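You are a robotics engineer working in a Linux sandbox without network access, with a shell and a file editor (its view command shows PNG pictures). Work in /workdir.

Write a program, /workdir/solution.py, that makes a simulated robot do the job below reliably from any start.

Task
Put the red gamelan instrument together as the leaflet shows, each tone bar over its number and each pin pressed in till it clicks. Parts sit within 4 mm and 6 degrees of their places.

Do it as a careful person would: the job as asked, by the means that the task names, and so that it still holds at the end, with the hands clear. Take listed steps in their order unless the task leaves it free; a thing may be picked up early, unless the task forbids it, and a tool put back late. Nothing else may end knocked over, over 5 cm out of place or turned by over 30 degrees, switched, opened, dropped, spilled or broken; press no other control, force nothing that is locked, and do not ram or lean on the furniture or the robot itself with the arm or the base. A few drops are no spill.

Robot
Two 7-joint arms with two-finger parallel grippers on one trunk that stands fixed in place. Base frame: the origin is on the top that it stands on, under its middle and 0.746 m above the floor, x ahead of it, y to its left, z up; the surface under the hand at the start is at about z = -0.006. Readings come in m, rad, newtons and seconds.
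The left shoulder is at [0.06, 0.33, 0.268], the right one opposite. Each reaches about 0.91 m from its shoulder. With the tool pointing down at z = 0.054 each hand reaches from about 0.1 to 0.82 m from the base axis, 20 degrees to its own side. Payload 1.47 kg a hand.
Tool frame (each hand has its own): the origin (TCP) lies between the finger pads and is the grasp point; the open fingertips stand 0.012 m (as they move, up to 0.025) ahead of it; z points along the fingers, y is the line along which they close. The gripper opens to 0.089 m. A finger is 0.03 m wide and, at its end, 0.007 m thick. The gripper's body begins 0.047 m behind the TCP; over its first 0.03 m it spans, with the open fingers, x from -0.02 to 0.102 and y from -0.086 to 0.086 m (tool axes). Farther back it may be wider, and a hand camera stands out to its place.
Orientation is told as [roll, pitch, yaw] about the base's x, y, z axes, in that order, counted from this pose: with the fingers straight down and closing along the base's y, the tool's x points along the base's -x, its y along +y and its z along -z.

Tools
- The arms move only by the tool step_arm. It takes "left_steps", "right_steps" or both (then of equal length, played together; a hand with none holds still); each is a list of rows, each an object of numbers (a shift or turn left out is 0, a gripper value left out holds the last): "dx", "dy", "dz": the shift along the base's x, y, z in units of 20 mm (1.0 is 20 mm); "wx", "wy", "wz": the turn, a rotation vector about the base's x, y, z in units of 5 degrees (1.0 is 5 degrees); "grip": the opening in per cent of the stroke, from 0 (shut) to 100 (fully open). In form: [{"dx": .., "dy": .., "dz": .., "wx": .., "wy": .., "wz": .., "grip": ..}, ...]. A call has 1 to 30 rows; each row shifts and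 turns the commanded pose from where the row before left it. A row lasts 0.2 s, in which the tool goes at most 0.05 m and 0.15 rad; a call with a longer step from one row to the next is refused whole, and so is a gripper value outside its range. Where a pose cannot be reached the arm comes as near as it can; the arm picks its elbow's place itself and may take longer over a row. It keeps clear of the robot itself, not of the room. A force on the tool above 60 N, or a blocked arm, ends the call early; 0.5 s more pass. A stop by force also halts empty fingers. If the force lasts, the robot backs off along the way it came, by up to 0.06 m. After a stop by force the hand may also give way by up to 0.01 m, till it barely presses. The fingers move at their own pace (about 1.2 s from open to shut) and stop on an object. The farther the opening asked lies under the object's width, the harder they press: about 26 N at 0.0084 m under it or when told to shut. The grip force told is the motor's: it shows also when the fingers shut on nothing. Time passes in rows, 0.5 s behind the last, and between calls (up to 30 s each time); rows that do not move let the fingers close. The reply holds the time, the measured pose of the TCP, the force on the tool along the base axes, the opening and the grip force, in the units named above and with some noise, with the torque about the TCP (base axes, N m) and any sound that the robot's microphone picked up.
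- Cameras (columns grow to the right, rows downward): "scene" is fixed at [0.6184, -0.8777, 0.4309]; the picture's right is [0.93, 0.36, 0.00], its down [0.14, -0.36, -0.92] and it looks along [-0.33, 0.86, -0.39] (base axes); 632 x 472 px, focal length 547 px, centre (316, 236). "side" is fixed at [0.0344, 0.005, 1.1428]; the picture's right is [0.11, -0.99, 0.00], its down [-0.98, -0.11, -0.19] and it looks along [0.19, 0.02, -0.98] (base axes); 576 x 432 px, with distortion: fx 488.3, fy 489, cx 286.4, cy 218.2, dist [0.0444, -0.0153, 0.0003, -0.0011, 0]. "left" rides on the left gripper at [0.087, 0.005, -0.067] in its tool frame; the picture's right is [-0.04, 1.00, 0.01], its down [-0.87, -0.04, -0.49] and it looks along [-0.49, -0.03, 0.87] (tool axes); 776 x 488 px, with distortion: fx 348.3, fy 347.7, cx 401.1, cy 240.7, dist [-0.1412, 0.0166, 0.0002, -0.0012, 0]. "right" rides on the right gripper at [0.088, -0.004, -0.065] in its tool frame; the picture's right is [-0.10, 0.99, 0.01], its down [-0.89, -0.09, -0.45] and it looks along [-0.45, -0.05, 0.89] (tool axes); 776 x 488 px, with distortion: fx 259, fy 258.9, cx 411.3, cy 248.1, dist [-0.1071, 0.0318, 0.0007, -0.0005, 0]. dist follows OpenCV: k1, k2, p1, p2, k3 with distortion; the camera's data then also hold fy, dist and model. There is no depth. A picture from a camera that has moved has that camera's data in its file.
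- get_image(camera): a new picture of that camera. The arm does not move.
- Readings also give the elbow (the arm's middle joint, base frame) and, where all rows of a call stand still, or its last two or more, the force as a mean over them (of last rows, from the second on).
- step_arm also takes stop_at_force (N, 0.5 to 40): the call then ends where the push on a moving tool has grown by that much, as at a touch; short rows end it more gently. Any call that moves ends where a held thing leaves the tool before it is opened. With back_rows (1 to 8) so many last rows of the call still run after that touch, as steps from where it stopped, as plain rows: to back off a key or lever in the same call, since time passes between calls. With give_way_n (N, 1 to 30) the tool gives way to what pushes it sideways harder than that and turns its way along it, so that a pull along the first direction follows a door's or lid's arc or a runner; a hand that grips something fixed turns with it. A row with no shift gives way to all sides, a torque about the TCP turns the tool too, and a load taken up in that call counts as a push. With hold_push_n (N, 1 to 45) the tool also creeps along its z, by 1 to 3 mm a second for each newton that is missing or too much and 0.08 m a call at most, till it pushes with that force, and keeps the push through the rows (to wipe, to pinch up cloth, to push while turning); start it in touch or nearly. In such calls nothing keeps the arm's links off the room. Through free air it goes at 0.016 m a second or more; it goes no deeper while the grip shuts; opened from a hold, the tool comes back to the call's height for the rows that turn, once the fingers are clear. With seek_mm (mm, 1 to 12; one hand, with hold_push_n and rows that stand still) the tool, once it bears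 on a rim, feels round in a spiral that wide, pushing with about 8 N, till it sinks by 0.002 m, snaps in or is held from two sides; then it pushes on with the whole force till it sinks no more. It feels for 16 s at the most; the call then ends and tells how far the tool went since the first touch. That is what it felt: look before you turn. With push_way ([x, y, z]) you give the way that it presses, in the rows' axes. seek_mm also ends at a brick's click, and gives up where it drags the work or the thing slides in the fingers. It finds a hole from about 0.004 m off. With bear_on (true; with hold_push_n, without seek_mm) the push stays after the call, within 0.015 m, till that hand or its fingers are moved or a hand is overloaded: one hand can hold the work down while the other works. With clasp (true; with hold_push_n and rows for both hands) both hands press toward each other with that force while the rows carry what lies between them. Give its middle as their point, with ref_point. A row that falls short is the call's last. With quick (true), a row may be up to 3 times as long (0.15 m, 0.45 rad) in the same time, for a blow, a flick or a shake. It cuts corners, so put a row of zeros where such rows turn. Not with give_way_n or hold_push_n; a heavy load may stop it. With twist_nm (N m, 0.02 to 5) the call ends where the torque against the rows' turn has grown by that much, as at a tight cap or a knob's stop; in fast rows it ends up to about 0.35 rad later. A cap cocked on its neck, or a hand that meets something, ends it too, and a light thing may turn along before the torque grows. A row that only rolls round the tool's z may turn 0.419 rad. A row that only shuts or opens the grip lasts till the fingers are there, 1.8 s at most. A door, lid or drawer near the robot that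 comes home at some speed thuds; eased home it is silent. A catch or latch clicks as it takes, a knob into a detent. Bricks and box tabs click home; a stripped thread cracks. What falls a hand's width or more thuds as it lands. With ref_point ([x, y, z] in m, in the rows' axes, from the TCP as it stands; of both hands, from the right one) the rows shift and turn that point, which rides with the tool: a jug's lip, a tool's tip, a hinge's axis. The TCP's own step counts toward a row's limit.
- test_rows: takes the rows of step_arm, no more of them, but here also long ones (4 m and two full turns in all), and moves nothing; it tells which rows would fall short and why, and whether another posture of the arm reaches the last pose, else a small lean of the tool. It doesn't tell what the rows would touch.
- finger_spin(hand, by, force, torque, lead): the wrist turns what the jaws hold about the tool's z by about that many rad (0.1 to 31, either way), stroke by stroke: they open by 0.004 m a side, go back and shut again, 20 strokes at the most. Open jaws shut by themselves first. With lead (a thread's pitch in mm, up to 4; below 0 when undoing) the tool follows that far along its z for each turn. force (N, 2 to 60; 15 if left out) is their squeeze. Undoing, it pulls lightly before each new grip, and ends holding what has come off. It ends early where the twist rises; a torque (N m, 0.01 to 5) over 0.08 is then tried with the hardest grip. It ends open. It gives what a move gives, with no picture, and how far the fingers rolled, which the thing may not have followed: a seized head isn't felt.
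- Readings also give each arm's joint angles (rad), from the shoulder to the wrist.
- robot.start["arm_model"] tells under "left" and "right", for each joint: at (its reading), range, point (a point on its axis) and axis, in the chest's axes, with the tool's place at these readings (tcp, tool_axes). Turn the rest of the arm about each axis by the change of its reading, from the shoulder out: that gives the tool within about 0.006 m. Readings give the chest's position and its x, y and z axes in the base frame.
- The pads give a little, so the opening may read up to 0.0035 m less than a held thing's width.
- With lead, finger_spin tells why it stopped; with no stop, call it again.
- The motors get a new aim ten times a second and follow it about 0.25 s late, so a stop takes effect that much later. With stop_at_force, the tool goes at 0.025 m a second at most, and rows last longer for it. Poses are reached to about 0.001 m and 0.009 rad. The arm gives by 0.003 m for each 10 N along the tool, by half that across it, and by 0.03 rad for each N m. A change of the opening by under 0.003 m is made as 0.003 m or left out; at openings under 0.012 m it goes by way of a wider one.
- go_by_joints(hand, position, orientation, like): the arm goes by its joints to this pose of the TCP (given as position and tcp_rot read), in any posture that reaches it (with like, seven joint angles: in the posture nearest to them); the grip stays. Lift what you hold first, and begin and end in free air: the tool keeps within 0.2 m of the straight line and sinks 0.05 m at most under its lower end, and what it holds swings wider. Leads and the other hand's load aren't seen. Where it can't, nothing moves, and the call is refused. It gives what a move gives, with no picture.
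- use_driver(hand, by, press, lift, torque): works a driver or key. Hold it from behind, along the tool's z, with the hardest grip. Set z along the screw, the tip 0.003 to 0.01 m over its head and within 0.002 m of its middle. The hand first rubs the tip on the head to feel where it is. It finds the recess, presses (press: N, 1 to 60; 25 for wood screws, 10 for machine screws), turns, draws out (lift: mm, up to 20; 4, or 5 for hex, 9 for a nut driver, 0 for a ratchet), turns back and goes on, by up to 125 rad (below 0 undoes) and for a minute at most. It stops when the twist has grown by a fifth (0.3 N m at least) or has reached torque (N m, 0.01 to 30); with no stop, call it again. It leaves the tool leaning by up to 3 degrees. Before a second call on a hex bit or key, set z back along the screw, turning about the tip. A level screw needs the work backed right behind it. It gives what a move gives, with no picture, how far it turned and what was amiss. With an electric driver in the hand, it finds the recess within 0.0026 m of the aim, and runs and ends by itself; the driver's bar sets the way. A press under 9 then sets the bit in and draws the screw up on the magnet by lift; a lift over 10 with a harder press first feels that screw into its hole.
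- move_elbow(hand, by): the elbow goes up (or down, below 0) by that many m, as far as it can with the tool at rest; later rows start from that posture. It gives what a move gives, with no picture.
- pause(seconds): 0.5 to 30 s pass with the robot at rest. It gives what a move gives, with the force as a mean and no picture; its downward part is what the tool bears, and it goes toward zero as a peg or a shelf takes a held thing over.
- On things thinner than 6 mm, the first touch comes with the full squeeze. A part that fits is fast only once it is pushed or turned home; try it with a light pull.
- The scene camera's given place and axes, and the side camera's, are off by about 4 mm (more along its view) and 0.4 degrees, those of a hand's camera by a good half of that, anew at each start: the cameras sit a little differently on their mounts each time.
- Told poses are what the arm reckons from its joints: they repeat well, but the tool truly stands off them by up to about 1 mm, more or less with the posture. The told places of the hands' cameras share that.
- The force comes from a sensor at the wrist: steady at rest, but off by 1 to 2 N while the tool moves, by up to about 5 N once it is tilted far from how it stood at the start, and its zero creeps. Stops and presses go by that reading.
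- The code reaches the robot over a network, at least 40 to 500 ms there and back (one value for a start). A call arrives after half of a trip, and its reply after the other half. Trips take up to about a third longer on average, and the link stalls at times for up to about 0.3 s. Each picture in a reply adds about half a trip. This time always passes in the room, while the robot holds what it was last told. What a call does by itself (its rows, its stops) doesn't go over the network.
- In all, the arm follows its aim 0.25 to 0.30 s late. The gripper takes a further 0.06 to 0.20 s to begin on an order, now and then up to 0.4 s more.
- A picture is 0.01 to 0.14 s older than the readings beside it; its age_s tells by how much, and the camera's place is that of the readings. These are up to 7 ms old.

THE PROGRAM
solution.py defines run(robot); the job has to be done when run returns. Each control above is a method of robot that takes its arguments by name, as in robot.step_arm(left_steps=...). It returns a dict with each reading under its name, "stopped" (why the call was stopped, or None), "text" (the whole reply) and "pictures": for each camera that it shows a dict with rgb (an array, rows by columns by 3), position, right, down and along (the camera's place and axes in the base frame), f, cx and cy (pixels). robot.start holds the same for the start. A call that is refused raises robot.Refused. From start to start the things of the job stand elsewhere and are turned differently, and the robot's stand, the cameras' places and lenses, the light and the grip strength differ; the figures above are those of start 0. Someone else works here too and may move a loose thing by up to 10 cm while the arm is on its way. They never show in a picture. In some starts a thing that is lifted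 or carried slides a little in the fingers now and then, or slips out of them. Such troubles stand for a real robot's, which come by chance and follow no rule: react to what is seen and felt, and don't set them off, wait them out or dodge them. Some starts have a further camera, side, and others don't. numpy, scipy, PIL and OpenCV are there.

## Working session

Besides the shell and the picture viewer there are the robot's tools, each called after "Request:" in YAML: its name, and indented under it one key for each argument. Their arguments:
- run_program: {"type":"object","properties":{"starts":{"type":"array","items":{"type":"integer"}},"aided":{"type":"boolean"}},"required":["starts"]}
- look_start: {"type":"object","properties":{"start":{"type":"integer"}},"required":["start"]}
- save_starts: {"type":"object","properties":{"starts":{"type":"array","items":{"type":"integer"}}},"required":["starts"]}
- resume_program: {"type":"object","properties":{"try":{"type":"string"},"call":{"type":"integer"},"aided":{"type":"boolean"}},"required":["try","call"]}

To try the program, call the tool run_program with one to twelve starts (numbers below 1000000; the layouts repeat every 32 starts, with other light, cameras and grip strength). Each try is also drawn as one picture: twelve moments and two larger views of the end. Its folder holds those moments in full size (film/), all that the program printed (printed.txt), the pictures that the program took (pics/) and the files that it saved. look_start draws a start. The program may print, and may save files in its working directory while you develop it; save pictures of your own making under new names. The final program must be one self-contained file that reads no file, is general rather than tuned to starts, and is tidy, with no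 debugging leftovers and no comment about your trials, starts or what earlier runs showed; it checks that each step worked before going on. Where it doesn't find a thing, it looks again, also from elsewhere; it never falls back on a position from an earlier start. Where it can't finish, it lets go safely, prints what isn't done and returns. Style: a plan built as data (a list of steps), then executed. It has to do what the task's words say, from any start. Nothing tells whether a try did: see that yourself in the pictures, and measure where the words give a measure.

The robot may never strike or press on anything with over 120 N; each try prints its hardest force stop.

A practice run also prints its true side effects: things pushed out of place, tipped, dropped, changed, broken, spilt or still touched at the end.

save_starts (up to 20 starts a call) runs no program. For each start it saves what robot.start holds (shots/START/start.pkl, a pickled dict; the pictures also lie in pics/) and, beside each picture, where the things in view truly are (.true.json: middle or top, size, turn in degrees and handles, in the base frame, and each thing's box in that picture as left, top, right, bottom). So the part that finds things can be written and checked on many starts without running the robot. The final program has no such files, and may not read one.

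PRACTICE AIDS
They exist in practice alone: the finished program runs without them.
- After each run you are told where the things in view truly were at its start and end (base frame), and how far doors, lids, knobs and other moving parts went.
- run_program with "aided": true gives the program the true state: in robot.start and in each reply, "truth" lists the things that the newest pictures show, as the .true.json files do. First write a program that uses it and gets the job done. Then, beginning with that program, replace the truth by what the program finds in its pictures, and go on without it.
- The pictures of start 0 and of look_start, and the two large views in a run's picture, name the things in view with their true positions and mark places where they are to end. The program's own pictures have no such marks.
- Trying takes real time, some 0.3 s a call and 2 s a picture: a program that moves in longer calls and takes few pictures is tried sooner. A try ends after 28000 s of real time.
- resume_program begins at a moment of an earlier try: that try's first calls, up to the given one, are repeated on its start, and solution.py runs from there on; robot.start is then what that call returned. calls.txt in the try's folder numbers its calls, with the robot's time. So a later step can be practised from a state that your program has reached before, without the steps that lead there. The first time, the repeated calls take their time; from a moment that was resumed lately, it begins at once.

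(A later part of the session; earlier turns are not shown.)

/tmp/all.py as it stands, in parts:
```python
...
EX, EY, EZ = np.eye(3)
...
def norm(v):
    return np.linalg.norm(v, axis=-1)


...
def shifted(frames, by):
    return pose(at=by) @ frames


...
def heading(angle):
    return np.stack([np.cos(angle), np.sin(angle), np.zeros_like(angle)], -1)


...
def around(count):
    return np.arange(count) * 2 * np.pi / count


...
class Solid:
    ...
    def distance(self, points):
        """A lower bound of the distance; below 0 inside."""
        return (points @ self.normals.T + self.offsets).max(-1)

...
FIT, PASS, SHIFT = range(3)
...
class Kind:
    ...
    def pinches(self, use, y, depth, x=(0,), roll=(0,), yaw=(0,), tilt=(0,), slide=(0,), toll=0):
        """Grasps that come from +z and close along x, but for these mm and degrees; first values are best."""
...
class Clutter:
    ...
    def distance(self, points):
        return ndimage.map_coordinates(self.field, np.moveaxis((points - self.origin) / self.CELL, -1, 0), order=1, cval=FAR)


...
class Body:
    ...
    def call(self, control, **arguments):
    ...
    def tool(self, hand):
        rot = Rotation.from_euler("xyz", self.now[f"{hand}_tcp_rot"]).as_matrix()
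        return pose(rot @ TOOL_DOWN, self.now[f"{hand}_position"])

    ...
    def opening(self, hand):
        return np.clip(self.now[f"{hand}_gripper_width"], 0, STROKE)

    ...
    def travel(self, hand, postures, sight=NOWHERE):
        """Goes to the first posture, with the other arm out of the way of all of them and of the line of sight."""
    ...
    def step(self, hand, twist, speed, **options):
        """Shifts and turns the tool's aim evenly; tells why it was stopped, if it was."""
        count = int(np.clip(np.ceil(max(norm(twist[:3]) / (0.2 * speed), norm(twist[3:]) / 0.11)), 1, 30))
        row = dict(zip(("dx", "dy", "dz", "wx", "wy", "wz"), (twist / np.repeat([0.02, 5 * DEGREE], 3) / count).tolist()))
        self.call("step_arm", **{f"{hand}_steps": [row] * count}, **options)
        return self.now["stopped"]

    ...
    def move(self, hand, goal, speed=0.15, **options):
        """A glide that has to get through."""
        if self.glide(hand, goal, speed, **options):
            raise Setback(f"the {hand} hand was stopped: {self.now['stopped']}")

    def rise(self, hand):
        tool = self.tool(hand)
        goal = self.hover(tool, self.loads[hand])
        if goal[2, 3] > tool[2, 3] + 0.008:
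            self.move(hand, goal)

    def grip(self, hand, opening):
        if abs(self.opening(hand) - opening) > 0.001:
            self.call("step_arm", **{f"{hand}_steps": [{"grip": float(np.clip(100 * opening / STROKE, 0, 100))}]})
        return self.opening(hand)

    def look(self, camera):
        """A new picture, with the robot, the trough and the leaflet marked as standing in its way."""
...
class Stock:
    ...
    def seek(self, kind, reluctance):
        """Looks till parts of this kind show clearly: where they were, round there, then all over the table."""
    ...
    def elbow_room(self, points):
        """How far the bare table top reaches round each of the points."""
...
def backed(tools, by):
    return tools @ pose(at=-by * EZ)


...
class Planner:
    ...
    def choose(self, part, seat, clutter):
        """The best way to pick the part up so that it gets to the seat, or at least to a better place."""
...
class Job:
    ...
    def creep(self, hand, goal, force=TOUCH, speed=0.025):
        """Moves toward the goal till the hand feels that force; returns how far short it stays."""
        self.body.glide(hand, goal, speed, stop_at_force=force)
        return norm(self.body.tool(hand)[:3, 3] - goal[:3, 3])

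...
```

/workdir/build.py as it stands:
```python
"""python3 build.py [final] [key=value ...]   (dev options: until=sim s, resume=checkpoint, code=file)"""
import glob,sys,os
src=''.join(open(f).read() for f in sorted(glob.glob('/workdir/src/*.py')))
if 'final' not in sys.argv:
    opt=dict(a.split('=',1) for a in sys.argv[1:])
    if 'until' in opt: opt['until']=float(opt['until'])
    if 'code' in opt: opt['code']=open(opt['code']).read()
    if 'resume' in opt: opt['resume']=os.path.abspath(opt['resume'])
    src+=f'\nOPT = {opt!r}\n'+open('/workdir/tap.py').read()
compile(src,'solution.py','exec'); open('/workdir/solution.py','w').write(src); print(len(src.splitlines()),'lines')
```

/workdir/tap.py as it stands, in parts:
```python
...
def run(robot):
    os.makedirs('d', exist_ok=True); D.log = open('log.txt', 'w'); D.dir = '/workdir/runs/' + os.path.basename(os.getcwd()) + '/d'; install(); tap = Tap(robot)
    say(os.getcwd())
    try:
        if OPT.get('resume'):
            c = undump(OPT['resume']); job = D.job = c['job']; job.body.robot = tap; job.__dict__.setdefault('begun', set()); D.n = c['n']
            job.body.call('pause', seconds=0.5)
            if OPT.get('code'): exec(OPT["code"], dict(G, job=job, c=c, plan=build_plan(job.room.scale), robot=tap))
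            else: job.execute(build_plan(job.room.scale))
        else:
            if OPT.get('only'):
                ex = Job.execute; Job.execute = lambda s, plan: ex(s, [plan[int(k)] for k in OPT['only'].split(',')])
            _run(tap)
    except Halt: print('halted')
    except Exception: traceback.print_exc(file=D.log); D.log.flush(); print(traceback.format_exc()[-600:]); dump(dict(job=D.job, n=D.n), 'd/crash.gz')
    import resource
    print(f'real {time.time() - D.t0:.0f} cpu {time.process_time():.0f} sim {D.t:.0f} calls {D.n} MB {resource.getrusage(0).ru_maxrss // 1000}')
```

```bash
cd /workdir && cat > exp/shifts.py <<'E'
import re,glob,sys
for f in sorted(glob.glob(f'/workdir/runs/{sys.argv[1]}*/log.txt')):
    L=open(f).read().split('\n')
    for i,l in enumerate(L):
        if m:=re.search(r'>> pick_up e(\d+) <pin.*use 2 c \S+ w (\d+)',l):
            ws=[];end=''
            for k in L[i+1:]:
                if w:=re.search(r'(st|go) (\[0 0 0\])?.* w (\S+)',k): ws.append(('G' if w.group(2) else 'j' if w.group(1)=='go' else '')+w.group(3))
                if '!!' in k: end=k.split('!!')[1][:50]; break
                if 'take_stock' in k: end='ok'; break
            out=[w for j,w in enumerate(ws) if j==0 or w.lstrip('jG')!=ws[j-1].lstrip('jG')]
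            if 'get hold' not in end and 'longer' not in end: print(f.split('/')[3],m.group(1),'w',m.group(2),' '.join(out[:9]),end)
E
python3 exp/shifts.py 0
```

```text
011_start2 65 w 15 j47.5 G20.9 20.5 20.9 G14.8 j14.4 G24.3 ok
011_start2 69 w 50 47.5 j24.3 j47.5 G61.6 G50.2 G60.0 j24.3 ok
011_start2 107 w 15 j14.8 j24.7 G27.7 G14.8 G24.7 j14.8 ok
011_start2 111 w 15 j14.8 j24.7 G27.7 G14.8 G24.3 j14.8 ok
011_start2 115 w 15 j14.8 j24.3 G27.7 G14.8 G24.3 j14.8 ok
011_start2 125 w 50 27.0 j24.3 G61.6 G50.2 0.4  set_down e126 the pin slipped out of the fingers
011_start2 130 w 15 j0.0 G27.0 G14.8 G25.1 ok
011_start2 146 w 45 0.0 j14.8 G55.9 G20.1 G30.0 30.4 30.0 j30.4 30.0 ok
011_start2 168 w 50 14.8 G61.6 G50.2 j0.0 j50.2 G60.0 ok
011_start9 73 w 52 14.8 G64.1 G52.5 j25.2 j52.5 G62.1 j25.2 ok
013_start0 92 w 16 j25.7 j14.9 G27.9 G15.5 j25.7 j15.5 G25.7 25.1 j25.7 ok
013_start0 96 w 16 j25.7 j25.1 G28.5 G15.5 G25.7 ok
013_start0 114 w 52 0.0 j14.9 G63.5 G51.5 j0.0 j51.5 G61.1 j0.0 j61.1 ok
013_start0 122 w 16 0.0 G27.9 G16.1 j15.5 G25.7 j61.1 ok
013_start0 143 w 30 16.1 G41.5 G17.7 G27.6 j0.0 j27.6 ok
013_start0 157 w 52 j25.7 j14.9 G63.5 G21.7 G31.9 j25.7 j31.9 ok
013_start2 105 w 50 14.8 G55.1 G50.2 G59.7 ok
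013_start2 119 w 49 j14.8 G60.4 G48.3 j15.6  set_down e120 the pin slipped
013_start2 131 w 15 j24.7 j14.8 G27.0 G14.8 14.4 G24.3 j24.7 ok
013_start2 135 w 15 j24.7 j24.3 G27.7 G14.8 G24.3 j24.7 ok
013_start2 139 w 15 j24.7 j24.3 G27.7 G14.8 G24.3 j24.7 ok
013_start2 143 w 15 24.7 j24.3 G27.7 G14.8 G24.3  carry_out e128 no pin could be fetched
013_start9 81 w 51 j0.0 G62.9 G20.0 G29.6 j0.0 j29.6 ok
013_start9 103 w 16 j14.8 j25.2 G28.4 G15.1 G25.2 j14.8 ok
015_start0 83 w 30 j0.0 j14.9 G41.8 G20.1 j19.5 G30.1 ok
015_start0 94 w 53 14.9 G63.9 G21.1 j0.0 j21.1 G31.3 j0.0 ok
015_start0 98 w 53 j0.0 j31.3 G64.5 G52.4 j0.0 j52.4 52.1 G61.7 j0.0 ok
015_start0 110 w 16 0.0 G27.9 G16.1 15.5 G25.1 ok
015_start0 120 w 21 j0.0 G32.9  pick_up e120 the hand met something above the pin
015_start0 132 w 16 j32.9 G22.0 G15.5 G25.7 j14.9 ok
015_start12 57 w 46 j44.8 G58.1 G46.0 j44.8 j46.0 G55.5 j44.8 j55.5 ok
015_start12 61 w 14 j44.8 j55.5 G25.5 G13.7 G23.6 ok
015_start12 72 w 32 j23.6 j25.8 G44.1 G16.3 15.6 G25.8 ok
015_start12 76 w 14 25.8 G13.7 G23.6 ok
015_start12 80 w 14 23.6 G26.2 G13.7 G23.6 ok
015_start12 84 w 14 23.6 G26.2 G13.7 G23.6  carry_out e66 no pin could be fetched
015_start12 91 w 14 23.6 G26.2 G13.7 j23.6 j13.7 G23.6 ok
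015_start12 95 w 14 j23.6 G26.2 G13.7 G23.6 ok
015_start12 99 w 14 23.6 G26.2 G13.7 G23.6 ok
015_start12 103 w 14 23.6 G26.2 G13.7 G23.6  carry_out e86 no pin could be fetched
015_start12 110 w 14 j23.6 G26.2 G13.7 G23.6 ok
015_start12 114 w 14 23.6 G26.2 G13.7 G23.6 ok
015_start12 118 w 19 23.6 G31.5 G16.0 G25.5 ok
015_start12 122 w 14 25.5 G13.7 G23.6  carry_out e105 no pin could be fetched
015_start12 129 w 14 j23.6 G26.2 G13.7 G23.6 ok
015_start12 133 w 14 j23.6 G26.2 G13.7 G23.6 ok
015_start12 138 w 14 j23.6 G26.2 G14.1 G24.3 j23.6 ok
015_start12 142 w 14 23.6 j24.3 G13.7 j23.6 j13.7 G23.6  carry_out e124 no pin could be fetched
015_start12 149 w 14 j23.6 G26.2 G13.7 G23.6 ok
015_start12 153 w 14 23.6 G26.2 G13.7 G23.6 ok
015_start12 157 w 14 j23.6 G26.2 G13.7 G23.6 ok
015_start12 161 w 32 23.6 G44.5 G16.7 j23.6 j16.3 G25.8  carry_out e144 no pin could be fetched
015_start12 169 w 14 j23.6 G26.2 G13.7 G23.6 j25.8 j23.6 ok
015_start12 173 w 14 j25.8 j23.6 G26.2 G13.7 G23.6 j25.8 ok
015_start12 177 w 14 j25.8 G13.7 G23.6 ok
015_start12 181 w 14 23.6 G26.2 G13.7 G23.6  carry_out e163 no pin could be fetched
015_start15 117 w 49 j14.1 G60.8 G48.5 G58.3 ok
015_start30 109 w 47 14.7 G59.1 G47.1 G56.7 j0.0 ok
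015_start30 121 w 48 j0.0 G59.7 G47.7 G57.6 j14.7 j57.6 ok
015_start30 125 w 17 j57.6 j14.7 G28.8 G14.1 j57.6 j14.1 G23.7 j57.6 ok
018_start0 88 w 30 0.0 j14.9 G41.8 G19.5 j0.0 j15.5 G25.7 j0.0 j25.7 ok
018_start0 96 w 16 j0.0 G27.9 G16.1 j0.0 j16.1 G25.7 ok
018_start0 111 w 16 j59.5 G27.6 G15.5 G25.1 j14.9 j25.1 ok
018_start0 127 w 53 14.9 j0.0 G58.3 G16.4 15.5 G25.7 ok
018_start12 57 w 14 j44.8 G20.1 G13.7 G23.6 j44.8 j23.6 ok
018_start12 74 w 14 j14.8 G25.8 G14.1 G24.3 j0.0 ok
018_start12 140 w 47 j12.2 j58.9 G46.4 G56.2 ok
018_start14 65 w 14 45.1 G25.9 G13.6 G23.7 j45.1 ok
020_start3 63 w 50 j0.0 G62.4 G50.5 G60.4 j13.9 ok
020_start3 92 w 15 13.9 G20.8 G14.9 G24.4 j0.0 j24.4 ok
020_start3 102 w 50 14.9 G61.7 G49.5 G59.1 j0.0 ok
020_start4 63 w 51 j0.0 j14.8 G62.8 G50.4 G60.1 j0.0 ok
020_start4 101 w 51 56.8 G62.8 G50.8 j14.8 j17.9  set_down e102 the pin slipped
```

```bash
cd /workdir && ls runs/020_start{1,3,4,5}/d/e5_* && cat > exp/c_len.py <<'E'
body, room, stock, planner = job.body, job.room, job.stock, job.planner
pin = plan[7].kind; allg = pin.grasps
pins = [p for p in stock.loose if p.kind is pin and p.score > 0.7]
def free(p):
    L = stock.loose; stock.loose = [x for x in L if x is not p and x.score > x.kind.sure]
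    r = stock.elbow_room(p.centre + 0.035 * heading(around(8))[None]).min(); stock.loose = L
    return r + 0.1 * min(room.leaflet.distance(p.centre), 0.12)
spot = max(pins, key=free).centre
for yaw, slide, depth, roll in [(90, 0, 6, 0), (90, 5, 6, 0), (90, 10, 6, 0), (90, 13, 6, 0), (96, 0, 6, 0), (102, 0, 6, 0), (90, 0, 3.5, 0), (90, 5, 6.8, 0)]:
    try:
        parts, views = stock.seek(pin, lambda p: 100 * norm(p.centre - spot)); part = min(parts, key=lambda p: norm(p.centre - spot)); spot = part.centre
        pin.grasps = pin.pinches(SHIFT, y=[-17], depth=[depth], yaw=[yaw], slide=[slide], roll=[roll])
        way = planner.choose(part, None, None); hand = way.hand; tool = part.frame @ way.grasp['tool']
        body.travel(hand, way.postures); body.grip(hand, way.opening); body.move(hand, backed(tool, 0.02)); job.creep(hand, tool, 4)
        ws = [body.grip(hand, 0)]; body.move(hand, shifted(tool, 0.012 * EZ), 0.03); body.look(hand); n0 = D.n
        for k in range(6):
            ws.append(body.opening(hand))
            if ws[-1] < 0.035: break
            body.step(hand, np.r_[0.015 * (-1) ** k * tool[:3, 0], 0, 0, 0], 0.2); body.call('pause', seconds=4)
        body.look(hand); print(yaw, slide, depth, 'pics', n0, D.n, (np.array(ws) * 1e3).round(1), 'F', body.now[hand + '_gripper_force'])
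        job.creep(hand, tool, 3); body.grip(hand, body.opening(hand) + 0.01); body.rise(hand)
    except Setback as e: print(yaw, slide, depth, e)
E
sed -i "s/c = undump(OPT\['resume'\])/c = undump(OPT['resume'].replace('@', os.path.basename(os.getcwd()).split('start')[-1]))/" tap.py; python3 build.py until=600 resume=runs/020_start@/d/e5_carry_out.gz code=exp/c_len.py
```

```text
runs/020_start1/d/e5_carry_out.gz
runs/020_start3/d/e5_carry_out.gz
runs/020_start4/d/e5_carry_out.gz
runs/020_start5/d/e5_carry_out.gz
2005 lines
```

Request:
run_program:
  starts: [1,3,4,5]
  aided: true

```text
start 1: the program ran to its end; ended at 524 s after 270 calls; force stops 0; side effects: none; picture: runs/021_start1/film.png
truly, at the start (base frame, m): saron trough middle [0.292, 0.181, 0.032], turned -92.0 degrees; tone bar middle [0.099, 0.526, 0.017], turned -176.0 degrees; tone bar middle [0.247, 0.528, 0.017], turned -4.0 degrees; tone bar middle [0.333, -0.246, 0.017], turned -7.0 degrees; tone bar middle [0.389, -0.262, 0.017], turned -13.0 degrees; tone bar middle [0.332, 0.51, 0.017], turned -11.0 degrees; tone bar middle [0.175, 0.533, 0.017], turned -4.0 degrees; tone bar middle [0.266, -0.246, 0.017], turned 158.0 degrees; end scroll middle [0.496, 0.338, 0.046], turned -114.0 degrees; end scroll middle [0.592, -0.174, 0.013], turned 73.0 degrees; wooden mallet middle [0.505, -0.192, 0.022], turned -88.0 degrees; bar pin middle [0.438, 0.487, 0.001], turned 105.0 degrees; bar pin middle [0.45, 0.124, 0.002], turned -104.0 degrees; bar pin middle [0.586, 0.443, 0.002], turned -157.0 degrees; bar pin middle [0.492, 0.506, 0.002], turned -81.0 degrees; bar pin middle [0.549, 0.041, 0.002], turned -81.0 degrees
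truly, at the end (base frame, m): saron trough middle [0.292, 0.181, 0.032], turned -92.0 degrees; tone bar middle [0.099, 0.526, 0.017], turned -176.0 degrees; tone bar middle [0.247, 0.528, 0.017], turned -4.0 degrees; tone bar middle [0.333, -0.246, 0.017], turned -7.0 degrees; tone bar middle [0.389, -0.262, 0.017], turned -13.0 degrees; tone bar middle [0.332, 0.51, 0.017], turned -11.0 degrees; tone bar middle [0.175, 0.533, 0.017], turned -4.0 degrees; tone bar middle [0.266, -0.246, 0.017], turned 158.0 degrees; end scroll middle [0.496, 0.338, 0.046], turned -114.0 degrees; end scroll middle [0.592, -0.174, 0.013], turned 73.0 degrees; wooden mallet middle [0.505, -0.192, 0.022], turned -88.0 degrees; bar pin middle [0.438, 0.487, 0.001], turned 105.0 degrees; bar pin middle [0.45, 0.124, 0.002], turned -104.0 degrees; bar pin middle [0.492, 0.506, 0.002], turned -81.0 degrees; bar pin middle [0.549, 0.041, 0.002], turned -81.0 degrees; bar pin middle [0.419, -0.092, 0.001], turned 20.0 degrees
90 0 6 pics 56 69 [47.6 47.6 47.6 47.6 47.6 47.6 47.6] F 19.2
90 5 6 pics 90 103 [47.6 47.6 47.6 47.6 47.6 47.6 47.6] F 19.7
90 10 6 pics 124 137 [47.9 47.9 47.9 47.9 47.9 47.9 47.9] F 19.1
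90 13 6 pics 158 171 [47.6 47.6 47.6 47.6 47.6 47.6 47.6] F 19.1
96 0 6 pics 192 205 [47.9 47.9 47.9 47.9 47.9 47.9 47.9] F 19.8
102 0 6 pics 225 238 [47.6 47.6 47.6 47.6 47.6 47.6 47.6] F 19.2
90 0 3.5 pics 259 272 [47.9 47.9 47.9 47.9 47.9 47.9 47.9] F 19.8
90 5 6.8 pics 293 306 [47.6 47.6 47.6 47.6 47.6 47.6 47.6] F 19.8
real 469 cpu 23 sim 524 calls 309 MB 423

start 3: the program ran to its end; ended at 590 s after 259 calls; force stops 0; side effects: none; picture: runs/021_start3/film.png
truly, at the start (base frame, m): saron trough middle [0.28, 0.21, 0.033], turned -79.0 degrees; tone bar middle [0.282, -0.202, 0.017], turned 169.0 degrees; tone bar middle [0.217, 0.563, 0.016], turned 19.0 degrees; tone bar middle [0.351, -0.227, 0.017], turned 172.0 degrees; tone bar middle [0.222, -0.189, 0.017], turned 162.0 degrees; tone bar middle [0.356, 0.59, 0.016], turned -168.0 degrees; tone bar middle [0.44, 0.621, 0.016], turned 12.0 degrees; tone bar middle [0.283, 0.574, 0.016], turned -155.0 degrees; end scroll middle [0.442, 0.43, 0.048], turned -101.0 degrees; end scroll middle [0.625, -0.094, 0.014], turned -33.0 degrees; wooden mallet middle [0.447, -0.213, 0.022], turned -90.0 degrees; bar pin middle [0.517, 0.197, 0.001], turned -30.0 degrees; bar pin middle [0.511, 0.441, 0.001], turned 86.0 degrees; bar pin middle [0.641, 0.497, 0.001], turned -13.0 degrees; bar pin middle [0.429, 0.293, 0.001], turned 78.0 degrees; bar pin middle [0.542, -0.056, 0.001], turned 98.0 degrees
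truly, at the end (base frame, m): saron trough middle [0.28, 0.21, 0.033], turned -79.0 degrees; tone bar middle [0.282, -0.202, 0.017], turned 169.0 degrees; tone bar middle [0.217, 0.563, 0.016], turned 19.0 degrees; tone bar middle [0.351, -0.227, 0.017], turned 172.0 degrees; tone bar middle [0.222, -0.189, 0.017], turned 162.0 degrees; tone bar middle [0.356, 0.59, 0.016], turned -168.0 degrees; tone bar middle [0.44, 0.621, 0.016], turned 12.0 degrees; tone bar middle [0.283, 0.574, 0.016], turned -155.0 degrees; end scroll middle [0.442, 0.43, 0.048], turned -101.0 degrees; end scroll middle [0.625, -0.094, 0.014], turned -33.0 degrees; wooden mallet middle [0.447, -0.213, 0.022], turned -90.0 degrees; bar pin middle [0.517, 0.197, 0.001], turned -30.0 degrees; bar pin middle [0.511, 0.441, 0.001], turned 86.0 degrees; bar pin middle [0.641, 0.497, 0.001], turned -13.0 degrees; bar pin middle [0.429, 0.293, 0.001], turned 78.0 degrees; bar pin middle [0.51, -0.097, 0.001], turned 11.0 degrees
90 0 6 pics 59 72 [50.5 50.5 50.5 50.5 50.5 50.5 50.5] F 27.0
90 5 6 pics 93 106 [50.5 50.5 50.5 50.5 50.5 50.5 50.5] F 27.6
90 10 6 pics 127 128 [0. 0.] F 22.3
90 13 6 pics 150 163 [50.5 50.5 50.5 50.5 50.5 50.5 50.5] F 27.5
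96 0 6 pics 184 197 [50.5 50.5 50.5 50.5 50.5 50.5 50.5] F 26.9
102 0 6 pics 218 231 [50.2 50.2 50.2 50.2 50.2 50.2 50.2] F 27.2
90 0 3.5 pics 252 265 [50.5 50.5 50.5 50.5 50.5 50.5 50.5] F 27.6
90 5 6.8 pics 286 299 [50.5 50.5 50.5 50.5 50.5 50.5 50.5] F 27.6
real 512 cpu 28 sim 590 calls 302 MB 422

start 4: the program ran to its end; ended at 526 s after 241 calls; force stops 0; side effects: none; picture: runs/021_start4/film.png
truly, at the start (base frame, m): saron trough middle [0.31, 0.05, 0.038], turned -88.0 degrees; tone bar middle [0.349, 0.467, 0.022], turned -8.0 degrees; tone bar middle [0.283, -0.361, 0.022], turned 154.0 degrees; tone bar middle [0.281, 0.483, 0.022], turned -177.0 degrees; tone bar middle [0.202, 0.471, 0.022], turned -169.0 degrees; tone bar middle [0.413, 0.465, 0.022], turned -2.0 degrees; tone bar middle [0.353, -0.377, 0.022], turned 151.0 degrees; tone bar middle [0.226, -0.333, 0.022], turned 163.0 degrees; end scroll middle [0.458, 0.238, 0.053], turned -90.0 degrees; end scroll middle [0.683, -0.296, 0.019], turned -156.0 degrees; wooden mallet middle [0.497, -0.321, 0.028], turned -91.0 degrees; bar pin middle [0.548, 0.345, 0.006], turned -3.0 degrees; bar pin middle [0.522, 0.193, 0.006], turned 138.0 degrees; bar pin middle [0.482, -0.085, 0.006], turned -176.0 degrees; bar pin middle [0.439, 0.041, 0.006], turned -85.0 degrees; bar pin middle [0.559, -0.226, 0.006], turned 149.0 degrees
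truly, at the end (base frame, m): saron trough middle [0.31, 0.05, 0.038], turned -88.0 degrees; tone bar middle [0.349, 0.467, 0.022], turned -8.0 degrees; tone bar middle [0.283, -0.361, 0.022], turned 154.0 degrees; tone bar middle [0.281, 0.483, 0.022], turned -177.0 degrees; tone bar middle [0.202, 0.471, 0.022], turned -169.0 degrees; tone bar middle [0.413, 0.465, 0.022], turned -2.0 degrees; tone bar middle [0.353, -0.377, 0.022], turned 151.0 degrees; tone bar middle [0.226, -0.333, 0.022], turned 163.0 degrees; end scroll middle [0.458, 0.238, 0.053], turned -90.0 degrees; end scroll middle [0.683, -0.296, 0.019], turned -156.0 degrees; wooden mallet middle [0.497, -0.321, 0.028], turned -91.0 degrees; bar pin middle [0.55, 0.344, 0.006], turned -2.0 degrees; bar pin middle [0.522, 0.193, 0.006], turned 138.0 degrees; bar pin middle [0.482, -0.085, 0.006], turned -176.0 degrees; bar pin middle [0.439, 0.041, 0.006], turned -85.0 degrees; bar pin middle [0.559, -0.226, 0.006], turned 149.0 degrees
90 0 6 pics 52 65 [50.8 50.8 50.8 50.8 50.8 50.8 50.8] F 21.1
90 5 6 pics 83 96 [50.8 50.8 50.8 50.8 50.8 50.8 50.8] F 21.7
90 10 6 pics 113 126 [50.8 50.8 50.8 50.8 50.8 50.8 50.8] F 21.9
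90 13 6 pics 143 156 [50.8 50.8 50.8 50.8 50.8 50.8 50.8] F 21.7
96 0 6 pics 173 186 [51.2 51.2 51.2 51.2 51.2 51.2 51.2] F 21.6
102 0 6 pics 203 216 [50.8 50.8 50.8 50.8 50.8 50.8 50.8] F 21.8
90 0 3.5 pics 233 246 [50.8 50.8 50.8 50.8 50.8 50.8 50.8] F 21.5
90 5 6.8 pics 263 276 [50.8 50.8 50.8 50.8 50.8 50.8 50.8] F 21.8
real 458 cpu 19 sim 526 calls 279 MB 382

start 5: the program ran to its end; ended at 479 s after 243 calls; force stops 0; side effects: none; picture: runs/021_start5/film.png
truly, at the start (base frame, m): saron trough middle [0.306, 0.183, 0.037], turned -96.0 degrees; tone bar middle [0.155, -0.166, 0.023], turned 152.0 degrees; tone bar middle [0.374, 0.555, 0.023], turned -174.0 degrees; tone bar middle [0.244, -0.207, 0.023], turned -14.0 degrees; tone bar middle [0.223, 0.553, 0.023], turned -177.0 degrees; tone bar middle [0.305, 0.542, 0.023], turned -11.0 degrees; tone bar middle [0.111, -0.131, 0.023], turned 150.0 degrees; tone bar middle [0.442, 0.549, 0.023], turned -174.0 degrees; end scroll middle [0.588, 0.495, 0.018], turned 179.0 degrees; end scroll middle [0.149, 0.078, 0.018], turned -163.0 degrees; wooden mallet middle [0.351, -0.203, 0.027], turned -75.0 degrees; bar pin middle [0.439, 0.225, 0.006], turned 164.0 degrees; bar pin middle [0.511, 0.026, 0.006], turned -61.0 degrees; bar pin middle [0.543, 0.274, 0.006], turned -86.0 degrees; bar pin middle [0.463, 0.018, 0.006], turned 7.0 degrees; bar pin middle [0.446, 0.276, 0.006], turned 59.0 degrees
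truly, at the end (base frame, m): saron trough middle [0.306, 0.183, 0.037], turned -96.0 degrees; tone bar middle [0.155, -0.166, 0.023], turned 152.0 degrees; tone bar middle [0.374, 0.555, 0.023], turned -174.0 degrees; tone bar middle [0.244, -0.207, 0.023], turned -14.0 degrees; tone bar middle [0.223, 0.553, 0.023], turned -177.0 degrees; tone bar middle [0.305, 0.542, 0.023], turned -11.0 degrees; tone bar middle [0.111, -0.131, 0.023], turned 150.0 degrees; tone bar middle [0.442, 0.549, 0.023], turned -174.0 degrees; end scroll middle [0.588, 0.495, 0.018], turned 179.0 degrees; end scroll middle [0.149, 0.078, 0.018], turned -163.0 degrees; wooden mallet middle [0.351, -0.203, 0.027], turned -75.0 degrees; bar pin middle [0.439, 0.225, 0.006], turned 164.0 degrees; bar pin middle [0.511, 0.026, 0.006], turned -61.0 degrees; bar pin middle [0.543, 0.274, 0.006], turned -86.0 degrees; bar pin middle [0.463, 0.018, 0.006], turned 7.0 degrees; bar pin middle [0.446, 0.276, 0.006], turned 59.0 degrees
90 0 6 pics 55 68 [48.7 48.7 48.7 48.7 48.7 48.7 48.7] F 27.4
90 5 6 pics 87 100 [49.3 49.3 49.3 49.3 49.3 49.3 49.3] F 27.0
90 10 6 pics 117 130 [48.7 48.7 48.7 48.7 48.7 48.7 48.7] F 27.8
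90 13 6 pics 147 160 [49.3 49.3 49.3 49.3 49.3 49.3 49.3] F 27.9
96 0 6 pics 177 190 [49.3 49.3 49.3 49.3 49.3 49.3 49.3] F 27.7
102 0 6 pics 207 220 [48.4 48.4 48.4 48.4 48.4 48.4 48.4] F 26.4
90 0 3.5 pics 237 250 [49.3 49.3 49.3 49.3 49.3 49.3 49.3] F 26.7
90 5 6.8 pics 267 280 [48.7 48.7 48.7 48.7 48.7 48.7 48.7] F 27.1
real 436 cpu 20 sim 479 calls 283 MB 383
```

```bash
cd /workdir && ls && wc -l src/*.py && cat build.py
```

```text
build.py
cam.py
data.py
dev.py
ed.py
evl
exp
lg
mont.py
pics
py
runs
shots
solution.py
src
start0
tap.py
tru.py
v
   135 src/00_geometry.py
   127 src/10_arm.py
   146 src/20_view.py
   101 src/25_shape.py
    38 src/30_trough.py
   340 src/40_kinds.py
   170 src/50_room.py
   219 src/60_body.py
   125 src/70_stock.py
   163 src/80_planner.py
   313 src/90_job.py
  1877 total
"""python3 build.py [final] [key=value ...]   (dev options: until=sim s, resume=checkpoint, code=file)"""
import glob,sys,os
src=''.join(open(f).read() for f in sorted(glob.glob('/workdir/src/*.py')))
if 'final' not in sys.argv:
    opt=dict(a.split('=',1) for a in sys.argv[1:])
    if 'until' in opt: opt['until']=float(opt['until'])
    if 'code' in opt: opt['code']=open(opt['code']).read()
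    if 'resume' in opt: opt['resume']=os.path.abspath(opt['resume'])
    src+=f'\nOPT = {opt!r}\n'+open('/workdir/tap.py').read()
compile(src,'solution.py','exec'); open('/workdir/solution.py','w').write(src); print(len(src.splitlines()),'lines')
```

```bash
cd /workdir && cat src/70_stock.py src/50_room.py
```

```text
# --------------------------------------------------------------------------
# Keeping track of the parts
# --------------------------------------------------------------------------

TILES = np.array([(-0.17, 0.14, 0), (-0.15, 0.42, 0), (0.17, 0.42, 0), (0.13, 0.14, 0)])
SIDE = {"left": np.array([1, 1, 1]), "right": np.array([1, -1, 1])}


class Stock:
    """Where the parts were last seen, and the looking that keeps this up to date."""

    def __init__(self, body, room):
        self.body, self.room = body, room
        self.loose, self.overviews = [], []

    @property
    def believed(self):
        return [part for part in self.loose if part.score > part.kind.sure - 0.04]

    def measure_room(self):
        """Finds the furniture and the trough, and takes pictures of the whole table."""
        body, room, views = self.body, self.room, []
        for hand in HANDS:
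            views += body.sweep([hand], (0.31, 0.08, 0) * SIDE[hand] + self.jitter(0.02), [(0, 0.04, 0.5) * SIDE[hand]])
        room.find_trough(views)
        views.append(body.look("scene"))
        room.find_furniture(views)
        for hand in HANDS[::-1]:
            x, y, z = room.trough[:3, 3]
            q, _ = body.arms[hand].solve(pose(TOOL_DOWN, [(x, np.clip(0.05 * SIDE[hand][1], y - 0.12, y + 0.12), z + 0.15)]))
            for q[0, 6] in np.copysign(1.9, body.joints(hand)[6]) * np.array([1, 0, -1]):
                body.travel(hand, q)
                views.append(body.look(hand))
            views += self.scan(TILES * SIDE[hand])
        room.calibrate(views)
        room.find_furniture(views)
        self.overviews = views[3:]
        for view in self.overviews:
            view.block(room.screens)

    def jitter(self, size):
        return self.body.random.uniform(-size, size, 3) * [1, 1, 0]

    def scan(self, tiles, height=0.38):
        """Pictures from above of these places, which are told from the trough's middle."""
        views = []
        for tile in tiles:
            with suppress(NoWay):
                views += self.body.sweep(HANDS, np.append(self.room.trough[:2, 3], self.room.table_z) + tile, [height * EZ])
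        return views

    def take_stock(self, kind, views, tries, centre=np.zeros(3), radius=FAR):
        """Brings what is known of this kind's family within the radius in line with the views."""
        def wanted(points):
            return (norm((points - centre)[..., :2]) < radius) & self.room.on_table(points)

        earlier = [part for part in self.loose if part.kind in kind.family and wanted(part.centre)]
        earlier = {part: near for part in earlier if (near := best_views(views, part.points, kind.view_count))}
        self.loose = [part for part in self.loose if part not in earlier]
        others = [Part(part.kind, part.frame) for part in self.loose + self.room.seated if part.kind in kind.family]
        again = [part.kind.polish(near, part.frame[None]) for part, near in earlier.items()]
        fresh = kind.family[len(kind.family) // 2].find(views, self.room.table_z, wanted, tries, others, again)
        self.loose += fresh
        return fresh

    def views_round(self, part):
        """Close pictures of the part from three sides; for a pin they go along the gaps between the things."""
        along, back = part.frame[:3, 1], self.room.trough[:3, 1]
        across = unit(np.cross(along, EZ) if abs(along[2]) < 0.7 else part.frame[:3, 2] * [1, 1, 0])
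        across = self.room.trough[:3, 0] if isinstance(part.kind, Pin) else across
        outward = back * np.sign(back @ (part.centre - self.room.trough[:3, 3]))
        offsets = -part.kind.view_spread * across, 0.03 * outward, part.kind.view_spread * across
        return self.body.sweep(HANDS, part.centre, [offset + 0.265 * EZ + self.jitter(0.01) for offset in offsets])

    def seek(self, kind, reluctance):
        """Looks till parts of this kind show clearly: where they were, round there, then all over the table."""
        sure, phantoms = kind.sure, [np.full(3, FAR)]
        for _ in range(30):
            leads = [part for part in self.loose
                     if part.kind is kind and (part.score > sure or norm((phantoms - part.centre)[:, :2]).min() > 0.04)]
            if not leads:
                if sure < kind.enough + 0.03:
                    break
                tiles = np.concatenate([TILES * SIDE[hand] for hand in HANDS])
                self.take_stock(kind, self.scan([tile + self.jitter(0.1) for tile in tiles for _ in range(2)], 0.3), 30)
                sure, phantoms = sure - 0.06, phantoms[:1]
                continue
            lead = min(leads, key=lambda part: reluctance(part) - 10 * min(part.score, sure))
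            phantoms.append(lead.centre)
            with suppress(NoWay):
                views = self.views_round(lead)
                clear = [part for part in self.take_stock(kind, views, 4, lead.centre, 0.07) if part.kind is kind and part.score > sure]
                if clear:
                    return clear, views
                if lead.score > sure:
                    self.take_stock(kind, views, 12, lead.centre, 0.2)
            if lead in self.loose:
                self.loose.remove(lead)
        raise Missing(f"no {kind.name} is in sight")

    def sits(self, step, views):
        """Whether the views show the step's part in its seat."""
        return step.kind.sits(views, self.room.trough_drift(views) @ self.room.place(step.seat))

    def inspect(self, step):
        """The same, from new pictures all round the seat; a trough that has been moved is found again."""
        views = self.views_round(Part(step.kind, self.room.place(step.seat)))
        try:
            self.room.follow_trough(views)
        except Setback:
            self.room.follow_trough(self.scan(box([0], (-0.12, 0, 0.12), [0]), 0.45), 0.13)
            views = self.views_round(Part(step.kind, self.room.place(step.seat)))
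        return self.sits(step, views)

    def elbow_room(self, points):
        """How far the bare table top reaches round each of the points."""
        steps = np.arange(-0.9, 0.9, 0.005)
        cells = box(steps, steps, [self.room.table_z]).reshape(len(steps), len(steps), 3)
        bare = np.any([view.sees(cells) & (view.colour(cells) @ (GREEN - RED) > 0.15) for view in self.overviews], 0)
        bare = ndimage.binary_closing(bare) & self.room.on_table(cells, 0.03)
        for part in self.loose:
            bare[tuple(np.searchsorted(steps[:-1], part.points[:, :2].T - 0.0025))] = False
        return ndimage.map_coordinates(0.005 * ndimage.distance_transform_edt(bare), (points[..., :2].T + 0.9) / 0.005, order=1).T


# --------------------------------------------------------------------------
# The room
# --------------------------------------------------------------------------

WIDE = (30, 20, 14, 10, 6, 3)


def level_poses(xs, ys, z, degrees):
    x, y, yaw = combos(xs, ys, degrees)
    return pose(turn(EZ, yaw * DEGREE), np.c_[x, y, np.full_like(x, z)])


def locate(shape, views, frames, width):
    """The best of these poses of a large thing, slid on the level to where it matches."""
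    frames = top_few(frames, shape.match(views[:3], frames, width), 5)
    frames, scores = shape.climb(views, frames, np.geomspace(width, 0.006, 12), LEVEL)
    if scores.max() < 0.25:
        raise Setback("the table, the trough or the leaflet is not in sight")
    return frames[scores.argmax()]


def trace(shape, views, frame, spread, reaches):
    """The frame, shifted, turned on the level and scaled to fit the edges; and their share."""
    def moved(params):
        return pose(turn(EZ, params[3]) @ frame[:3, :3] * (1 + params[4]), frame[:3, 3] + params[:3])

    params, share = fit_edges(views, lambda params, _: carry(moved(params), shape.segments), shape.paint.tint, spread, reaches)
    return moved(params), share


class Room:
    """The furniture, and the trough with what is fitted to it. Till they are measured, narrow bounds hold."""

    def __init__(self):
        self.trough, self.table, self.page, self.scale, self.table_z = None, None, None, 1.0, 0.0
        self.space = Solid(box((-0.7, 0.64), (-0.8, 0.52), (-1, 2)))
        self.leaflet = Solid(np.concatenate([box((0.46, 1), (-1, 1), [0]), box((0.62, 1), (-1, 1), [0.29])]))
        self.camera_fixes, self.fitted = {}, {}

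    @property
    def ceiling(self):
        """Nothing on the table but the leaflet reaches this high."""
        return self.table_z + 0.135 * self.scale

    @property
    def seated(self):
        return [Part(step.kind, self.place(step.seat)) for step in self.fitted.values()]

    @property
    def fixtures(self):
        return [self.leaflet] + [Solid(carry(self.trough, self.scale * corners)) for corners in trough_boxes()]

    @property
    def screens(self):
        """The solids that hide things from the cameras, once these are calibrated."""
        tops = [Solid(np.concatenate([part.corners, part.corners + 0.003 * EZ])) for part in self.seated]
        return self.fixtures[:2] + tops if self.camera_fixes else []

    def gap(self, balls):
        return (np.minimum(-self.space.distance(balls[..., :3]), self.leaflet.distance(balls[..., :3])) - balls[..., 3]).min(-1)

    def on_table(self, points, margin=0.0):
        return (np.abs(carry(inv(self.table), points)[..., :2]) < np.array(TABLE_HALF) - margin).all(-1)

    def find_trough(self, views):
        frames = level_poses(np.arange(0.2, 0.46, 0.025), np.arange(-0.33, 0.34, 0.03), 0.05, np.arange(-122, -57, 8))
        rough = locate(TROUGH_TOP, views, frames, 0.025)
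        scales, x, z = combos(np.arange(0.88, 1.13, 0.02), np.arange(-0.028, 0.029, 0.004), (-0.007, 0, 0.007))
        frames = rough @ pose(at=np.c_[x, 0 * x, z])
        best = TROUGH.match(views, frames @ pose(scales[:, None, None] * np.eye(3)), 0.005).argmax()
        self.trough, self.scale = frames[best], scales[best]
        self.fit_trough(views)

    def fit_trough(self, views):
        """Fits the trough's place and size together with how each hand camera truly sits."""
        def model(params, view):
            fix = nudge(params[5:].reshape(2, 6)[HANDS.index(view.camera)])
            trough = self.trough @ pose(turn(EZ, params[3]) * (self.scale + params[4]), params[:3])
            return carry(view.frame @ inv(view.frame @ fix) @ trough, TROUGH.segments)

        spread = np.r_[0.01, 0.01, 0.01, 0.03, 0.03, np.tile([0.002, 0.002, 0.003, 0.005, 0.005, 0.005], 2)]
        params, share = fit_edges([v for v in views if v.camera in HANDS], model, TROUGH.paint.tint, spread, (8, 6, 4, 3, 2, 2))
        if share < 0.6:
            raise Setback("the trough does not show clearly")
        self.trough, self.scale = self.trough @ pose(turn(EZ, params[3]), params[:3]), self.scale + params[4]
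        self.table_z = self.trough[2, 3] - TROUGH_HEIGHT * self.scale
        return nudge(params[5:].reshape(2, 6))

    def calibrate(self, views):
        """Finds each hand camera's true seat and, from the leaflet's white, its colour cast."""
        paper = carry(self.page, box(np.linspace(-0.19, 0.19, 20), np.linspace(0.01, 0.21, 10), [0.003]))
        for hand, fix in zip(HANDS, self.fit_trough(views)):
            own = [view for view in views if view.camera == hand]
            whites = np.concatenate([view.colour(paper[view.sees(paper)]) for view in own] + [np.ones((1, 3))])
            self.camera_fixes[hand] = fix, np.exp(PAPER - np.median(whites - whites.mean(1, keepdims=True), 0))
            for view in own:
                view.correct(*self.camera_fixes[hand])

    def find_furniture(self, views):
        """The table, whose far edge and left end have walls near them, and the leaflet on its easel."""
        near = np.arange(-0.09, 0.1, 0.03)
        frames = level_poses(self.trough[0, 3] + near, self.trough[1, 3] + near, self.table_z, np.arange(-12, 13, 3))
        self.table, _ = trace(TABLE, views, locate(TABLE, views, frames, 0.04), (0.03, 0.03, 1e-5, 0.02, 1e-5), WIDE)
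        self.space = Solid(carry(self.table, box((-1.1, TABLE_HALF[0] - 0.005), (-0.95, TABLE_HALF[1] + 0.08), (-1, 2))))
        feet = level_poses(np.arange(-0.2, 0.21, 0.02), np.arange(0.15, 0.36, 0.012), -0.05 * self.scale, np.arange(-16, 17, 4))
        frames = np.concatenate([self.trough @ feet @ pose(size * turn(EX, LEAFLET_SLOPE)) for size in (0.98, 1.06)])
        self.page, _ = trace(LEAFLET, views, locate(LEAFLET, views, frames, 0.025), (0.01, 0.01, 0.002, 0.02, 0.05), WIDE)
        face = carry(self.page, LEAFLET.segments[:, 0])
        back = face - 0.02 * unit(self.page[:3, 2] * [1, 1, 0])
        self.leaflet = Solid(np.concatenate([face, back, face - 0.02 * self.page[:3, 1], back * [1, 1, 0] - 0.02 * EZ]))

    def place(self, frame):
        """A pose that is told in the trough's frame at scale 1, in the room."""
        return self.trough @ pose(frame[:3, :3], self.scale * frame[:3, 3])

    def trough_drift(self, views, reach=0.0):
        """The move that takes the trough to where these views show it: about where it was, or within reach of that."""
        frame = known = self.trough @ pose(self.scale * np.eye(3))
        if reach:
            near = np.arange(-reach, reach, 0.02)
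            frame = locate(TROUGH_TOP, views, frame @ level_poses(near, near, 0, range(-30, 31, 6)), 0.02)
            frame, _ = trace(TROUGH, views, frame, (0.01, 0.01, 1e-5, 0.03, 1e-5), WIDE[2:])
        seen, share = trace(TROUGH, views, frame, (0.002, 0.002, 1e-5, 0.005, 1e-5), (8, 5, 3, 2))
        if share < 0.4:
            raise Setback("the trough is not where it was")
        return seen @ inv(known)

    def follow_trough(self, views, reach=0.0):
        """Takes over the trough's place from several views, if it has moved by more than they may err."""
        moved = self.trough_drift(views, reach) @ self.trough
        if norm(carry(moved - self.trough, TROUGH.middles)).max() > 0.0015:
            self.trough = moved


def clutter_heights(views, cells, table_z, levels, part):
    """How high wood or brass may stand on each cell: up to where some view looks past both it and the part."""
    points = cells[..., None, :] + (table_z + levels)[:, None] * EZ
    blocked = np.ones(points.shape[:-1], bool)
    for view in views:
        unsure, cover = points[blocked], np.zeros(view.size[::-1], np.float32)
        cover[tuple(np.clip(view.project(part.points).round().astype(int), 0, view.size - 1).T[::-1])] = 1
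        cover = ndimage.grey_closing(cover, int(0.014 * view.focal[0] / norm(part.centre - view.eye)) + 1)
        warmth = cover + view.log @ np.float32(RED - (GREEN + BLUE) / 2)
        blocked[blocked] = ~view.sees(unsure) | (pick(warmth, view.project(unsure)) > 0.12)
        blocked = np.logical_and.accumulate(blocked, -1)
    return np.append(-FAR, levels + 0.003)[blocked.sum(-1)]


class Clutter:
    """The wooden stands and blocks round a part, as a field of distances. A bar lies above its rack."""
    CELL, HALF, TOP = 0.0025, 0.12, 0.1

    def __init__(self, room, part, fresh_views, old_views):
        self.origin = np.append(part.centre[:2] - self.HALF, room.table_z)
        steps, levels = np.arange(0, 2 * self.HALF, self.CELL), np.arange(0.006, 0.062, 0.004)
        cells = box(steps + self.origin[0], steps + self.origin[1], [0]).reshape(len(steps), len(steps), 3)
        fresh, old = (clutter_heights(views, cells, room.table_z, levels, part) for views in (fresh_views, old_views))
        heights = np.minimum(fresh, np.maximum(old, 0.032))
        own = ndimage.binary_fill_holes(KDTree(part.points[:, :2]).query(cells[..., :2])[0] < 0.004)
        trough = np.any([solid.distance(cells) < 0.003 for solid in room.fixtures[:2]], 0)
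        heights[own | trough | isinstance(part.kind, Bar)] = -FAR
        full = heights[..., None] > np.arange(0, self.TOP, self.CELL)
        full[0, 0, 0] = True
        outside, inside = ndimage.distance_transform_edt(~full), ndimage.distance_transform_edt(full)
        self.field = self.CELL * np.where(full, 0.5 - inside, outside - 0.5)

    def distance(self, points):
        return ndimage.map_coordinates(self.field, np.moveaxis((points - self.origin) / self.CELL, -1, 0), order=1, cval=FAR)
```

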